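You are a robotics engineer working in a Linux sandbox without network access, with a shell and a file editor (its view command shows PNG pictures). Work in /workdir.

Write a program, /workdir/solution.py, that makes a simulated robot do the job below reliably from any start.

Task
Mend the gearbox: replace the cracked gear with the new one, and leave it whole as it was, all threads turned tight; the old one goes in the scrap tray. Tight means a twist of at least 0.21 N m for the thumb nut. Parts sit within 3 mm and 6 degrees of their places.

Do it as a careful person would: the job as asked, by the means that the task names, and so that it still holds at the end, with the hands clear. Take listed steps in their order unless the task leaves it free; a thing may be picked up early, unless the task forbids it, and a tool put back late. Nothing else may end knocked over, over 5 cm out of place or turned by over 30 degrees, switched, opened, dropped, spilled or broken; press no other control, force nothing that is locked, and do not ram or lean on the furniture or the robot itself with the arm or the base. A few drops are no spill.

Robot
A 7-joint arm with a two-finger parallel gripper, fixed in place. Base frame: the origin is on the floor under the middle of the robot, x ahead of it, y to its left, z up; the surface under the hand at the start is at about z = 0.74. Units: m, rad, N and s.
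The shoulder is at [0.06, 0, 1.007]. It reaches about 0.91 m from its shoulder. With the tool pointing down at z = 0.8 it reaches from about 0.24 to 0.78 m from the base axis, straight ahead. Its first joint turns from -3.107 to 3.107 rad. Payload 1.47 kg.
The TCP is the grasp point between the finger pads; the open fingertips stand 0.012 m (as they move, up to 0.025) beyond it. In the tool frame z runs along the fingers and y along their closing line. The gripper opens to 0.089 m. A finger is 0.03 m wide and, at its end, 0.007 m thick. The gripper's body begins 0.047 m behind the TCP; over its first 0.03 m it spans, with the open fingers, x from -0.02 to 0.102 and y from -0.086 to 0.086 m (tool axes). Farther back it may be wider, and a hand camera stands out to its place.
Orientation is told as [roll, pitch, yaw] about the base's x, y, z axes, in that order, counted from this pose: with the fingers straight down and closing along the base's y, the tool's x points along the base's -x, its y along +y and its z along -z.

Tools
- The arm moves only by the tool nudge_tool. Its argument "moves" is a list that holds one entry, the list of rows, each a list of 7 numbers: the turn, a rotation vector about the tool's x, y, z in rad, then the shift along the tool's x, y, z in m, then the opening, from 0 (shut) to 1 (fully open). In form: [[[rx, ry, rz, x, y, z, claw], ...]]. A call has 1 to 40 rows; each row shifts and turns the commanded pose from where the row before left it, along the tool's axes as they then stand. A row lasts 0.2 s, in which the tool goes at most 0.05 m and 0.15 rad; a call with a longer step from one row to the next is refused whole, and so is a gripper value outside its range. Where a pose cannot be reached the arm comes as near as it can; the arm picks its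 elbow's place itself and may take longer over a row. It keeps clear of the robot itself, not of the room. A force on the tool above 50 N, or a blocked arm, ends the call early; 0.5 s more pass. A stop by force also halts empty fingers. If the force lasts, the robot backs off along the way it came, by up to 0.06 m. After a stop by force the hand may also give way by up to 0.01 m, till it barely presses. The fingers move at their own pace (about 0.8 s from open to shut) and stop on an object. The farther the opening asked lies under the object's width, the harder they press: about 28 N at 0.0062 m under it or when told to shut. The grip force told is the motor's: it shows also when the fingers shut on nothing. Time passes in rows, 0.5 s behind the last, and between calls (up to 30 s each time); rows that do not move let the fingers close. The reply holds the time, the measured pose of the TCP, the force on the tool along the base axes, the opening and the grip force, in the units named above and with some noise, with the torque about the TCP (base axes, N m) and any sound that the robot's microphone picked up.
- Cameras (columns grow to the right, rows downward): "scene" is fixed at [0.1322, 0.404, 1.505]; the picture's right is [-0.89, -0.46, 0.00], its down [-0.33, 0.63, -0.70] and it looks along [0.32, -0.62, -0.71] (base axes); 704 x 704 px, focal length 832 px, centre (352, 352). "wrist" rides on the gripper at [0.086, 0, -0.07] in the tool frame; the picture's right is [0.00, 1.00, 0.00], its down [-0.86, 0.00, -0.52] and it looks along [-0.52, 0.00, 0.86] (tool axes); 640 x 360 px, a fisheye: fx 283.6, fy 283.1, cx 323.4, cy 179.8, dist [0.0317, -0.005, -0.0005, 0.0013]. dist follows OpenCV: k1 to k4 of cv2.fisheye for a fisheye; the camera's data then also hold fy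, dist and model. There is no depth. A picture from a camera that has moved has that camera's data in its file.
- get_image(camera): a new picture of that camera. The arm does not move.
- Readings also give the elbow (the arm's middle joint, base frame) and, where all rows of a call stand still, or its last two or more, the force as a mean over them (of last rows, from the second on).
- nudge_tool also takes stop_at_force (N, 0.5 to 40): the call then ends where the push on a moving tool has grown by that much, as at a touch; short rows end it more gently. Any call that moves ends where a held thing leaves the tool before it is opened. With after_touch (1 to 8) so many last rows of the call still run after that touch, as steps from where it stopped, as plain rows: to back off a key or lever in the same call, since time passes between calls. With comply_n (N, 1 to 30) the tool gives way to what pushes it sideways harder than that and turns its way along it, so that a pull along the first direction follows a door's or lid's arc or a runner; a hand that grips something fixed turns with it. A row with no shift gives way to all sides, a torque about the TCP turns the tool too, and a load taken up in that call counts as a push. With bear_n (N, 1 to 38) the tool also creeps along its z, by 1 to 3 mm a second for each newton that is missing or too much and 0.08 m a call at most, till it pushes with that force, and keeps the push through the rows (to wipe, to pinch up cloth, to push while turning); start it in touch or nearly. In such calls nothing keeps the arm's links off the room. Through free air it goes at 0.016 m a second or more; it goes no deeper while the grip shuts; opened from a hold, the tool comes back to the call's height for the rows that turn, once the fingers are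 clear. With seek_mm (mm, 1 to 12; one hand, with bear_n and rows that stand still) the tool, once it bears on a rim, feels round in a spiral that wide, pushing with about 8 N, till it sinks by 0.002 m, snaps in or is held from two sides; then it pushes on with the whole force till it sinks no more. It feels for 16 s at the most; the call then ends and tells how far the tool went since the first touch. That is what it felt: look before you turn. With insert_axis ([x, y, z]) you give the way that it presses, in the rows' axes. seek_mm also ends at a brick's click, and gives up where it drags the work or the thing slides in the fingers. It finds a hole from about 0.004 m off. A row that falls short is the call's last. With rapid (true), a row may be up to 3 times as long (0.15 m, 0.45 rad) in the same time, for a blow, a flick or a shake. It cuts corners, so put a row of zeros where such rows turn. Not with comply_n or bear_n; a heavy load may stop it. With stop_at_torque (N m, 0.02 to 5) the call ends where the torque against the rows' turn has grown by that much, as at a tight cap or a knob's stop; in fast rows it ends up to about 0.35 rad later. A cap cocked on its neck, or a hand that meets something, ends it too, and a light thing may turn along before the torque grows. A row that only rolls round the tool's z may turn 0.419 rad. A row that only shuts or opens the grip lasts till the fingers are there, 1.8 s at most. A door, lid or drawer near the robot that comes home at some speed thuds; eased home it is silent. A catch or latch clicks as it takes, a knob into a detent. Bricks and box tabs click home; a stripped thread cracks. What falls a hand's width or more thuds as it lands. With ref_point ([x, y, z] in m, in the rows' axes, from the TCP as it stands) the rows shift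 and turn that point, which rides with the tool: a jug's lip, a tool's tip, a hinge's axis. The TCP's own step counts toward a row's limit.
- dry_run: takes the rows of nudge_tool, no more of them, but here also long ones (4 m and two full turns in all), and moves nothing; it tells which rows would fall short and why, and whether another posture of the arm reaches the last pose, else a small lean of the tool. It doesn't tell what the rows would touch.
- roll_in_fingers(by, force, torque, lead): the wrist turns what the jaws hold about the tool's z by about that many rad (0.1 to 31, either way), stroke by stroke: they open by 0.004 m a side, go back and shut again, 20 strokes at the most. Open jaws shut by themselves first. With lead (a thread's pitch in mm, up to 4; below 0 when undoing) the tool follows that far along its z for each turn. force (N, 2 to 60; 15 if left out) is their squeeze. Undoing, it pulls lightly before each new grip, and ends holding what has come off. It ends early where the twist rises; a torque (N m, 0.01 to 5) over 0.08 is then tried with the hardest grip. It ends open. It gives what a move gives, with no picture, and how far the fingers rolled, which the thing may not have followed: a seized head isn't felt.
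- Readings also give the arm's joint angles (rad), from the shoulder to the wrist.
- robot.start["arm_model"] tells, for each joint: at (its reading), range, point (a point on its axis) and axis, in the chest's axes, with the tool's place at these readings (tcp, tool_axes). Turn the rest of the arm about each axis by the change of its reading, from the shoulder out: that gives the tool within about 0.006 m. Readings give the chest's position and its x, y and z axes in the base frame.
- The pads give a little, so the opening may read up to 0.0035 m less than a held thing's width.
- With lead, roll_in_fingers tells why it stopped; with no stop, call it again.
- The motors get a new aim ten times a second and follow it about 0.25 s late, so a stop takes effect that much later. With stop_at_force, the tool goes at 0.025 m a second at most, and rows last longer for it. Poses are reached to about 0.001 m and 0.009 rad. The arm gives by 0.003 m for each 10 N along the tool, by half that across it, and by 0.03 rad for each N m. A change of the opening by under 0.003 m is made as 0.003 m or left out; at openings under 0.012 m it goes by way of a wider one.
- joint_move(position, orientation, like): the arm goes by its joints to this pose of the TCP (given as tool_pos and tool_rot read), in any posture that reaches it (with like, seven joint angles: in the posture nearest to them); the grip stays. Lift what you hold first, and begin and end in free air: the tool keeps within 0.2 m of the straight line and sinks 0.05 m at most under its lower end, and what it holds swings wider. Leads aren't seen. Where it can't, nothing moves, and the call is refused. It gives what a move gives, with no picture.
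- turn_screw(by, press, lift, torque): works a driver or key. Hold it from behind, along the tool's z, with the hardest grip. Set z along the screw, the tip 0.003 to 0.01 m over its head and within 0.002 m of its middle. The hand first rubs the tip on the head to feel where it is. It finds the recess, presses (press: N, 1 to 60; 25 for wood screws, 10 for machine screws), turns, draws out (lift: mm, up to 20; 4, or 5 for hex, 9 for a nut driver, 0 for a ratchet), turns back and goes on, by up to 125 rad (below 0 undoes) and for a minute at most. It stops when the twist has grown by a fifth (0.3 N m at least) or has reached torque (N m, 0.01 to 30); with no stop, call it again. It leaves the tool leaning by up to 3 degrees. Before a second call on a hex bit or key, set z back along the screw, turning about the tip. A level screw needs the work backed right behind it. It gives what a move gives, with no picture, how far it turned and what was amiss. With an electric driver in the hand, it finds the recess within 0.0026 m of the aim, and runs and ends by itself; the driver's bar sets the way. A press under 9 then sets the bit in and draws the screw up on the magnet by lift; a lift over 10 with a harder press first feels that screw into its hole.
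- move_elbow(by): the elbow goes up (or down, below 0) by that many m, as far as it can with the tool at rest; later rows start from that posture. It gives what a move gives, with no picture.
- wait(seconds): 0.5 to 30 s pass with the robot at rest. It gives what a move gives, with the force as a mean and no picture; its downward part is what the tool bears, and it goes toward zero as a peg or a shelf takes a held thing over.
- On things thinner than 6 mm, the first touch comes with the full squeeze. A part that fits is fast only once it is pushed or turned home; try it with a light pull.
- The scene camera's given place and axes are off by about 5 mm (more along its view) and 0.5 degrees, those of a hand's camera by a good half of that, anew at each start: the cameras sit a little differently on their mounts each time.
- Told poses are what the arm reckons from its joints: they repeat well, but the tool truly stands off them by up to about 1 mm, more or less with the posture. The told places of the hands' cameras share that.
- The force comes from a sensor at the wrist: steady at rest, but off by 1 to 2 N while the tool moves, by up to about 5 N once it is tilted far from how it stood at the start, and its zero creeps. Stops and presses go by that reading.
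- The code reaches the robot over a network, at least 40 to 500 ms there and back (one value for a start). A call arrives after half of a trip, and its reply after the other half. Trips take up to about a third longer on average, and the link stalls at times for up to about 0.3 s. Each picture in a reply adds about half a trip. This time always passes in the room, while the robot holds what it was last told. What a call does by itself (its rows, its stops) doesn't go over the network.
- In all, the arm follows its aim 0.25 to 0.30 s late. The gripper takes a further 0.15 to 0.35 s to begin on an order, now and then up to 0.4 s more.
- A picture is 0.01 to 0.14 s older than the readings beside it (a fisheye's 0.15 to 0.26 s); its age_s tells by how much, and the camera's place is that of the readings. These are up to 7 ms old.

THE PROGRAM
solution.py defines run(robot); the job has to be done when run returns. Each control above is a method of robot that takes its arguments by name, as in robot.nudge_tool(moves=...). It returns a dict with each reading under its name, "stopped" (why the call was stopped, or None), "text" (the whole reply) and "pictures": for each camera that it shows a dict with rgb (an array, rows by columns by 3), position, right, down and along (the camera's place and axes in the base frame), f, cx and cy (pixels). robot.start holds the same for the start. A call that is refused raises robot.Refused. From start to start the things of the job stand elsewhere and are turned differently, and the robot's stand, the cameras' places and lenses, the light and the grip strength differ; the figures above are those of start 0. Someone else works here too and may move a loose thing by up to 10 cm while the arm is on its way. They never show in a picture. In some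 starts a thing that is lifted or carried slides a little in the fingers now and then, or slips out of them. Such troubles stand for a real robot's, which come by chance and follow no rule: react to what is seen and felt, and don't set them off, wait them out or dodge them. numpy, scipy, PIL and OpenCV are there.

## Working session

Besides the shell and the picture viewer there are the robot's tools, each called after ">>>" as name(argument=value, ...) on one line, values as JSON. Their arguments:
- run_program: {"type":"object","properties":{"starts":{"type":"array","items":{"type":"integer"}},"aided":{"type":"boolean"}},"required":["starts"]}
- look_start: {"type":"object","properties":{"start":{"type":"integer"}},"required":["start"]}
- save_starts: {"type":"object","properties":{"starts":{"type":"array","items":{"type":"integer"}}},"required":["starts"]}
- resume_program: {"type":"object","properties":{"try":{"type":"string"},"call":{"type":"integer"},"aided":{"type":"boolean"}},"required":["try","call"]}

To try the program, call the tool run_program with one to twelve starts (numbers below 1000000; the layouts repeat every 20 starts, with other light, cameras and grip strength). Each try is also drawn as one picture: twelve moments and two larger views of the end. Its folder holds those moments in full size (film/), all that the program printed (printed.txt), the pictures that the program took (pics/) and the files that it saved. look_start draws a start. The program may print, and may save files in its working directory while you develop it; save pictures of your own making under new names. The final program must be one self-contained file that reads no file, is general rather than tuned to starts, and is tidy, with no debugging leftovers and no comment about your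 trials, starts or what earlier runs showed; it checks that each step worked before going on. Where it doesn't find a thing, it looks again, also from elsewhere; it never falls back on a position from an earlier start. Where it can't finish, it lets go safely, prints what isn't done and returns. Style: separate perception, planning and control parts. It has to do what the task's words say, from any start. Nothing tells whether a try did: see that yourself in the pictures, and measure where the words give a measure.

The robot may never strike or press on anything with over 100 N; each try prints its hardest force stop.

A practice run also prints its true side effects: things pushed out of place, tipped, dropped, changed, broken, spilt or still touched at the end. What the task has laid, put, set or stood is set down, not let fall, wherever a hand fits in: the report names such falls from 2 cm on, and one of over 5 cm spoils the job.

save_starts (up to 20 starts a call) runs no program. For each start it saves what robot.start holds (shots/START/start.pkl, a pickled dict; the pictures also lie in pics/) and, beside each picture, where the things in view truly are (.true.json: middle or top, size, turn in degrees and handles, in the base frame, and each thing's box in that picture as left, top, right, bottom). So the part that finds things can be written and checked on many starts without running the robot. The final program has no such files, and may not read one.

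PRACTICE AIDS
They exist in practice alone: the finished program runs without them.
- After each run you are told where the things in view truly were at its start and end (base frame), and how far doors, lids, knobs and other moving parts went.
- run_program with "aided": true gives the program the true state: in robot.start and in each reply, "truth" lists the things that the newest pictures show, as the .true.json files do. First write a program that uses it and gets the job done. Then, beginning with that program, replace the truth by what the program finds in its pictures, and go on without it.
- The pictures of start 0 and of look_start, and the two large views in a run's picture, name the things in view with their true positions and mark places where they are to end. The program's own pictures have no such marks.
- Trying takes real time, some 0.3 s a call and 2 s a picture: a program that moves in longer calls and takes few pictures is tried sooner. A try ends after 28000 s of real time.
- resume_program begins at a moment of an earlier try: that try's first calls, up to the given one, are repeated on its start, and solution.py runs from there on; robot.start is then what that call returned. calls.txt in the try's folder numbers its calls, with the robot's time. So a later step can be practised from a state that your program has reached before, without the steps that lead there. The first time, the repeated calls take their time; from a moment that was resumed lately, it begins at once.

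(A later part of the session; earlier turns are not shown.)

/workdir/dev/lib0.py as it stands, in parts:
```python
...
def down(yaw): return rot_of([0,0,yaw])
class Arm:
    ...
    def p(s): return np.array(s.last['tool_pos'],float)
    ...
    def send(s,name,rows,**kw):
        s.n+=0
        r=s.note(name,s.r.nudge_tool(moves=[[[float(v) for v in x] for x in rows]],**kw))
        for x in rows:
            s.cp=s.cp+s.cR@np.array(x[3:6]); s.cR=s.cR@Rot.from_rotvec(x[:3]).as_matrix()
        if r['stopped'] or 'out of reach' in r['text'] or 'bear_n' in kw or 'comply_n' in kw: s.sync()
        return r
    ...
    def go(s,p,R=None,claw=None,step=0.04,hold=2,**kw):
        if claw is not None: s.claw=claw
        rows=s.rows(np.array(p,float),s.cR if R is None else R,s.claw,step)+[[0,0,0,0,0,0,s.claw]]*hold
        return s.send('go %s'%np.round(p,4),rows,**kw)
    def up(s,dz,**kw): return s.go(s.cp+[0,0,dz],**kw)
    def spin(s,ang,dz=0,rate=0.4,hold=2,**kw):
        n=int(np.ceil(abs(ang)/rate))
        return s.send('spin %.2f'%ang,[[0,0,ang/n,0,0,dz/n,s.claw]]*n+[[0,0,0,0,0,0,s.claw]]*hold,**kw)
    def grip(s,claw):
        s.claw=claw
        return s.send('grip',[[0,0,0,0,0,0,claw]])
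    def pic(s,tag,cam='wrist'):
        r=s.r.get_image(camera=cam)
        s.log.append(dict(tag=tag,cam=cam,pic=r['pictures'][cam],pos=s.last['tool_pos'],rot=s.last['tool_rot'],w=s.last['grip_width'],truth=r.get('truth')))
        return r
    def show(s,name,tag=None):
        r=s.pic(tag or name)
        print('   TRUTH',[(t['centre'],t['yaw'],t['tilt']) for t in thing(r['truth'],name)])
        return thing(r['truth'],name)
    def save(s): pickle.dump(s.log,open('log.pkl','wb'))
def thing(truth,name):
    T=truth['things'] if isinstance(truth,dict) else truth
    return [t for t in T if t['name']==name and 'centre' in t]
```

```bash
cd /workdir; cat > dev/e8.py <<'EOF'
def settle(a,p,tol=0.0004):
    for i in range(4):
        e=np.array(p)-a.p
        if np.linalg.norm(e[:2])<tol: break
        a.go(a.cp+0.8*e*[1,1,0],hold=1)
def get(a,name,zz,R,claw=0.36):
    for k in range(3):
        t=thing(a.pic('look')['truth'],name)
        xy=t[0]['centre'][:2]
        a.go([*xy,0.89],R,claw=claw)
        a.go([*xy,zz],R)
        a.grip(0)
        if a.last['grip_width']>0.01: break
        a.grip(claw); a.go([*xy,0.89],R)
    a.pic(name+' grasp')
    a.go([*xy,0.89],R)
def run(robot):
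    a=Arm(robot)
    R=down(np.pi/2)
    try:
        get(a,'new gear',0.7975,R)
        y=-0.118
        a.go([0.478,y,0.89],R)
        for off in [(0.0015,0),(0.002,0),(0.003,0),(0,0.0015),(0,-0.0022),(0,0)]:
            P=np.array([0.478+off[0],y+off[1],0.87])
            a.go(P,R); settle(a,P)
            print('OFF',off,a.p)
            a.go([*a.cp[:2],0.85 if off!=(0,0) else 0.811],R,step=0.002,stop_at_force=5,hold=0)
            a.show('new gear')
            if off==(0.003,0):
                a.send('seek',[[0,0,0,0,0,0,0]]*3,bear_n=5,seek_mm=5)
                a.show('new gear')
            if off!=(0,0): a.go([*a.p[:2],0.872],step=0.01)
        a.grip(0.36); a.up(0.075)
        get(a,'blue gear',0.7875,R)
        y=-0.16
        a.go([0.478,y,0.89],R)
        P=np.array([0.478,y,0.86]); a.go(P,R); settle(a,P)
        a.go([*a.cp[:2],0.827],R,step=0.003,stop_at_force=5,hold=0)
        for k in range(9):
            a.go([*a.cp[:2],0.811],step=0.002,stop_at_force=4,hold=0)
            a.show('blue gear'); a.show('new gear')
            a.go([*a.cp[:2],0.827],step=0.005,hold=0)
            a.spin(0.036*(k+1),hold=0)
    finally: a.save()
EOF
cat dev/lib0.py dev/e8.py > solution.py
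```

```text
(no output)
```

>>> resume_program(try="005_start0", call=194, aided=true)

```text
start 0: the program ran to its end; ended at 490 s after 110 calls; force stops 0; side effects: gb blue is still touched; picture: runs/009_start0/film.png
truly, at the start (base frame, m): new gear middle [0.445, -0.3, 0.762], turned -83.0 degrees; blue gear middle [0.478, -0.16, 0.784], turned -90.0 degrees; green gear middle [0.478, -0.202, 0.789], turned -90.0 degrees; acrylic cover middle [0.478, -0.16, 0.806], turned -90.0 degrees; thumb nut middle [0.478, -0.068, 0.818], turned -90.0 degrees; thumb nut middle [0.478, -0.252, 0.818], turned -90.0 degrees; cracked gear middle [0.478, -0.118, 0.779], turned -90.0 degrees; scrap tray top [0.528, 0.1, 0.744], turned -90.0 degrees; gearbox leaflet middle [0.726, -0.135, 0.873], turned -88.0 degrees; scrap tray middle [0.528, 0.1, 0.755], turned -90.0 degrees
truly, at the end (base frame, m): new gear middle [0.478, -0.118, 0.779], turned -85.0 degrees; blue gear middle [0.478, -0.16, 0.796], turned 178.0 degrees; green gear middle [0.39, -0.201, 0.752], turned -90.0 degrees; acrylic cover middle [0.309, -0.2, 0.744], turned -90.0 degrees; thumb nut middle [0.37, -0.021, 0.749], turned 76.0 degrees; thumb nut middle [0.369, -0.089, 0.749], turned 92.0 degrees; cracked gear middle [0.527, 0.099, 0.766], turned -90.0 degrees; scrap tray top [0.528, 0.1, 0.744], turned -90.0 degrees; gearbox leaflet middle [0.726, -0.135, 0.873], turned -88.0 degrees; scrap tray middle [0.528, 0.1, 0.755], turned -90.0 degrees
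t 477.7 p [0.478, -0.1604, 0.8228] r [0.002, 0.002, 0.812] F [-0.1, 0.1, -0.2] T [0.01, 0.0, 0.0] w 0.0172 27.9 q7 2.117 stopped in row 4: the force on the tool changed by as much as was asked; the commanded pose now lies on the row's line, as far along as the tool got ["stopped in row 4: the force on the tool changed by as much as was asked; the commanded pose now lies on the row's line, as far along as the tool got"]
   TRUTH [([0.478, -0.16, 0.793], -133.0, 1)]
   TRUTH [([0.478, -0.118, 0.779], -85.0, 1)]
73 go [ 0.478  -0.1604  0.827 ] t 479.5 p [0.4778, -0.1601, 0.8266] r [0.002, 0.002, 0.812] F [0.1, 0.1, -0.8] T [0.01, -0.02, -0.01] w 0.0172 27.7 q7 2.108  
74 spin 0.25 t 480.5 p [0.4779, -0.1602, 0.8264] r [0.002, 0.002, 0.557] F [0.1, 0.0, -0.8] T [0.0, 0.01, 0.0] w 0.0172 27.9 q7 2.349  
75 go [ 0.478  -0.1604  0.811 ] t 482.1 p [0.478, -0.1604, 0.8225] r [0.002, 0.002, 0.56] F [0.3, 0.5, -0.1] T [-0.01, 0.05, 0.0] w 0.0172 28.1 q7 2.354 stopped in row 5: the force on the tool changed by as much as was asked; the commanded pose now lies on the row's line, as far along as the tool got ["stopped in row 5: the force on the tool changed by as much as was asked; the commanded pose now lies on the row's line, as far along as the tool got"]
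   TRUTH [([0.478, -0.16, 0.793], -147.0, 1)]
   TRUTH [([0.478, -0.118, 0.779], -85.0, 1)]
76 go [ 0.478  -0.1604  0.827 ] t 483.9 p [0.4778, -0.1603, 0.8267] r [0.002, 0.002, 0.56] F [-0.1, 0.4, -0.5] T [-0.07, -0.02, -0.01] w 0.0172 28.0 q7 2.346  
77 spin 0.29 t 484.9 p [0.478, -0.1605, 0.8269] r [0.003, 0.002, 0.27] F [-0.1, 0.4, -0.5] T [-0.03, 0.0, 0.0] w 0.0172 28.0 q7 2.62  
78 go [ 0.478  -0.1604  0.811 ] t 486.6 p [0.4779, -0.1605, 0.8228] r [0.003, 0.002, 0.274] F [-0.3, 0.1, 0.5] T [0.02, 0.02, 0.01] w 0.0172 28.0 q7 2.623 stopped in row 5: the force on the tool changed by as much as was asked; the commanded pose now lies on the row's line, as far along as the tool got ["stopped in row 5: the force on the tool changed by as much as was asked; the commanded pose now lies on the row's line, as far along as the tool got"]
   TRUTH [([0.478, -0.16, 0.793], -164.0, 1)]
   TRUTH [([0.478, -0.118, 0.779], -85.0, 1)]
79 go [ 0.4779 -0.1605  0.827 ] t 488.4 p [0.4777, -0.1603, 0.8267] r [0.003, 0.002, 0.274] F [0.2, 0.0, -1.1] T [0.05, -0.01, 0.0] w 0.0172 27.4 q7 2.616  
80 spin 0.32 t 489.5 p [0.4776, -0.1602, 0.8264] r [-0.002, 0.0, -0.054] F [-0.2, 0.1, -0.8] T [-0.02, -0.02, -0.01] w 0.0172 27.9 q7 2.934
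```

```bash
cd /workdir; R=$(ls -d runs/* | tail -1); echo $R; cat $R/printed.txt | sed 's/stopped in row \([0-9]*\): the force.*/STOP \1/; s/, (\[0.369.*//; s/ w 0.*q7 [-0-9.]*//' | grep -e STOP -e TRUTH -e OFF -e seek -e '0.85 *\]' -e '0.811' | cut -c1-400
```

```text
runs/009_start0
OFF (0.0015, 0) [ 0.4788 -0.1174  0.8694]
11 go [ 0.4795 -0.1175  0.85  ] t 360.3 p [0.4788, -0.1178, 0.8496] r [0.005, 0.0, 1.573] F [-2.3, -0.9, 0.4] T [-0.09, 0.13, 0.0]  
   TRUTH [([0.478, -0.118, 0.814], -84.0, 1)]
OFF (0.002, 0) [ 0.4801 -0.1185  0.8697]
18 go [ 0.4802 -0.1177  0.85  ] t 370.6 p [0.4793, -0.1181, 0.863] r [0.002, -0.002, 1.572] F [0.0, 0.0, 0.1] T [0.0, 0.06, 0.0] STOP 6
   TRUTH [([0.479, -0.118, 0.828], -84.0, 1)]
OFF (0.003, 0) [ 0.4811 -0.1181  0.8703]
22 go [ 0.4802 -0.1183  0.85  ] t 376.9 p [0.4804, -0.1179, 0.8638] r [0.002, -0.001, 1.572] F [-0.2, 0.3, 0.1] T [-0.04, 0.08, 0.0] STOP 6
   TRUTH [([0.48, -0.118, 0.829], -84.0, 1)]
23 seek t 385.4 p [0.478, -0.118, 0.8138] r [-0.008, -0.005, 1.572] F [-0.86, 0.14, 0.96] T [-0.01, 0.04, 0.0] stopped in row 3: it sank and bears again, or is held from two sides; the commanded pose is now the measured one ['the tool went since the first touch: [-0.0024, -0.0002, -0.0497]', 'stopped in row 3: it sank and bears again, or is held from two sides; the commanded pose is now the measur
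   TRUTH [([0.478, -0.118, 0.779], -85.0, 0)]
OFF (0, 0.0015) [ 0.4782 -0.1166  0.87  ]
26 go [ 0.478  -0.1165  0.85  ] t 392.6 p [0.4782, -0.1174, 0.8501] r [-0.003, 0.002, 1.572] F [0.2, -0.2, -0.6] T [-0.01, 0.03, 0.0]  
   TRUTH [([0.478, -0.118, 0.815], -86.0, 1)]
OFF (0, -0.0022) [ 0.4775 -0.121   0.8697]
33 go [ 0.4772 -0.12    0.85  ] t 402.9 p [0.4777, -0.121, 0.8652] r [-0.003, 0.0, 1.572] F [0.1, 0.1, 0.4] T [0.0, 0.04, 0.0] STOP 6
   TRUTH [([0.477, -0.121, 0.83], -86.0, 1)]
OFF (0, 0) [ 0.4776 -0.118   0.8697]
39 go [ 0.4782 -0.1187  0.811 ] t 416.5 p [0.4781, -0.1181, 0.8141] r [-0.003, 0.0, 1.572] F [0.0, 0.3, 0.6] T [0.01, 0.04, 0.0] STOP 30
   TRUTH [([0.478, -0.118, 0.779], -86.0, 1)]
54 go [ 0.478 -0.16   0.811] t 447.9 p [0.4779, -0.1599, 0.8143] r [0.0, 0.002, 1.569] F [0.8, 0.5, 0.4] T [0.01, 0.01, 0.0] STOP 8
   TRUTH [([0.478, -0.16, 0.784], -89.0, 0)]
   TRUTH [([0.478, -0.118, 0.779], -87.0, 0)]
57 go [ 0.4779 -0.1599  0.811 ] t 453.5 p [0.478, -0.1602, 0.8141] r [0.003, 0.005, 1.534] F [1.0, 0.5, 0.5] T [0.01, -0.01, -0.01] STOP 8
   TRUTH [([0.478, -0.16, 0.784], -91.0, 0)]
   TRUTH [([0.478, -0.118, 0.779], -88.0, 0)]
60 go [ 0.478  -0.1602  0.811 ] t 458.8 p [0.4779, -0.1599, 0.8183] r [0.002, 0.005, 1.463] F [1.0, 0.3, -0.9] T [0.04, -0.01, 0.0] STOP 7
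   TRUTH [([0.478, -0.16, 0.788], -96.0, 0)]
   TRUTH [([0.478, -0.118, 0.779], -85.0, 0)]
63 go [ 0.4779 -0.1599  0.811 ] t 463.3 p [0.4777, -0.1602, 0.8231] r [0.0, 0.003, 1.358] F [0.5, 0.0, -0.5] T [0.02, 0.06, -0.01] STOP 4
   TRUTH [([0.478, -0.16, 0.793], -102.0, 0)]
   TRUTH [([0.478, -0.118, 0.779], -85.0, 1)]
66 go [ 0.4777 -0.1602  0.811 ] t 468.5 p [0.4778, -0.1603, 0.8141] r [0.0, 0.003, 1.211] F [0.6, 0.2, 0.2] T [0.04, -0.02, 0.0] STOP 8
   TRUTH [([0.478, -0.16, 0.784], -110.0, 0)]
   TRUTH [([0.478, -0.118, 0.779], -85.0, 0)]
69 go [ 0.4778 -0.1603  0.811 ] t 473.3 p [0.4779, -0.1604, 0.8228] r [0.0, 0.004, 1.03] F [0.3, -0.1, -0.1] T [0.02, 0.02, -0.01] STOP 4
   TRUTH [([0.478, -0.16, 0.793], -120.0, 0)]
   TRUTH [([0.478, -0.118, 0.779], -85.0, 1)]
72 go [ 0.4779 -0.1604  0.811 ] t 477.7 p [0.478, -0.1604, 0.8228] r [0.002, 0.002, 0.812] F [-0.1, 0.1, -0.2] T [0.01, 0.0, 0.0] STOP 4
   TRUTH [([0.478, -0.16, 0.793], -133.0, 1)]
   TRUTH [([0.478, -0.118, 0.779], -85.0, 1)]
75 go [ 0.478  -0.1604  0.811 ] t 482.1 p [0.478, -0.1604, 0.8225] r [0.002, 0.002, 0.56] F [0.3, 0.5, -0.1] T [-0.01, 0.05, 0.0] STOP 5
   TRUTH [([0.478, -0.16, 0.793], -147.0, 1)]
   TRUTH [([0.478, -0.118, 0.779], -85.0, 1)]
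78 go [ 0.478  -0.1604  0.811 ] t 486.6 p [0.4779, -0.1605, 0.8228] r [0.003, 0.002, 0.274] F [-0.3, 0.1, 0.5] T [0.02, 0.02, 0.01] STOP 5
   TRUTH [([0.478, -0.16, 0.793], -164.0, 1)]
   TRUTH [([0.478, -0.118, 0.779], -85.0, 1)]
```

```bash
cd /workdir; cat > dev/e9.py <<'EOF'
def wrap(a): return (a+np.pi)%(2*np.pi)-np.pi
def fly(a,p,yaw,claw):
    a.claw=claw
    p=np.array(p,float)
    y0=np.arctan2(-a.cR[1,0],-a.cR[0,0])
    az0=np.arctan2(a.cp[1],a.cp[0]-0.06); az1=np.arctan2(p[1],p[0]-0.06)
    want=wrap(np.pi+az1-yaw)
    d=(az1-az0)-(want-a.q7)
    d=wrap(yaw-y0)+2*np.pi*np.round((d-wrap(yaw-y0))/(2*np.pi))
    n=int(np.ceil(max(abs(d)/0.14,np.linalg.norm(p-a.cp)/0.04,1)))
    if n>30:
        k=np.sign(d)*(abs(d)-1.5); a.spin(-k,hold=0); return fly(a,p,yaw,claw)
    rows=[];Rc=a.cR
    for i in range(n):
        Rn=down(y0+d*(i+1)/n)
        rows.append([*Rot.from_matrix(Rc.T@Rn).as_rotvec(),*(Rc.T@(p-a.cp)/n),claw]); Rc=Rn
    a.send('fly',rows+[[0,0,0,0,0,0,claw]]*2)
def run(robot):
    a=Arm(robot)
    T=robot.start['truth']
    g=np.array(thing(T,'green gear')[0]['centre']); k=np.array(thing(T,'cracked gear')[0]['centre']); c=(g+k)/2; c[2]=0
    u=(k-g)*[1,1,0]; u/=np.linalg.norm(u); psi=np.arctan2(u[1],u[0]); nrm=np.array([u[1],-u[0],0])
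    try:
        fly(a,c-0.1*nrm+[0,0,1.06],psi-1.0,1.0); a.pic('v1')
        fly(a,c-0.03*nrm+[0,0,1.06],psi+np.pi/2,1.0); a.pic('v2'); a.pic('scene','scene')
        fly(a,c+[0,0,0.93],psi+np.pi/2,1.0); a.pic('v3')
        fly(a,c+0.092*u+[0,0,0.875],psi+np.pi,0.6); a.pic('v4')
        fly(a,c+0.092*u+[0,0,0.875],psi,0.6); a.pic('v5')
        fly(a,c+[0,0,0.92],psi-1.0,1.0); a.pic('v6')
        fly(a,c-0.092*u+[0,0,0.875],psi-1.0,0.6); a.pic('v7')
        fly(a,c-0.092*u+[0,0,0.875],psi+2.1,0.6); a.pic('v8')
        a.go(c-0.092*u+[0,0,0.8375]); a.grip(0); a.pic('grip'); a.grip(0.6); a.up(0.06)
        t=np.array(thing(a.log[1]['truth']+a.log[0]['truth']+a.log[2]['truth']+T,'new gear')[0]['centre'])
        fly(a,[t[0],t[1],0.89],psi,0.4); a.pic('new')
    finally: a.save()
EOF
cat dev/lib0.py dev/e9.py > solution.py
```

```text
(no output)
```

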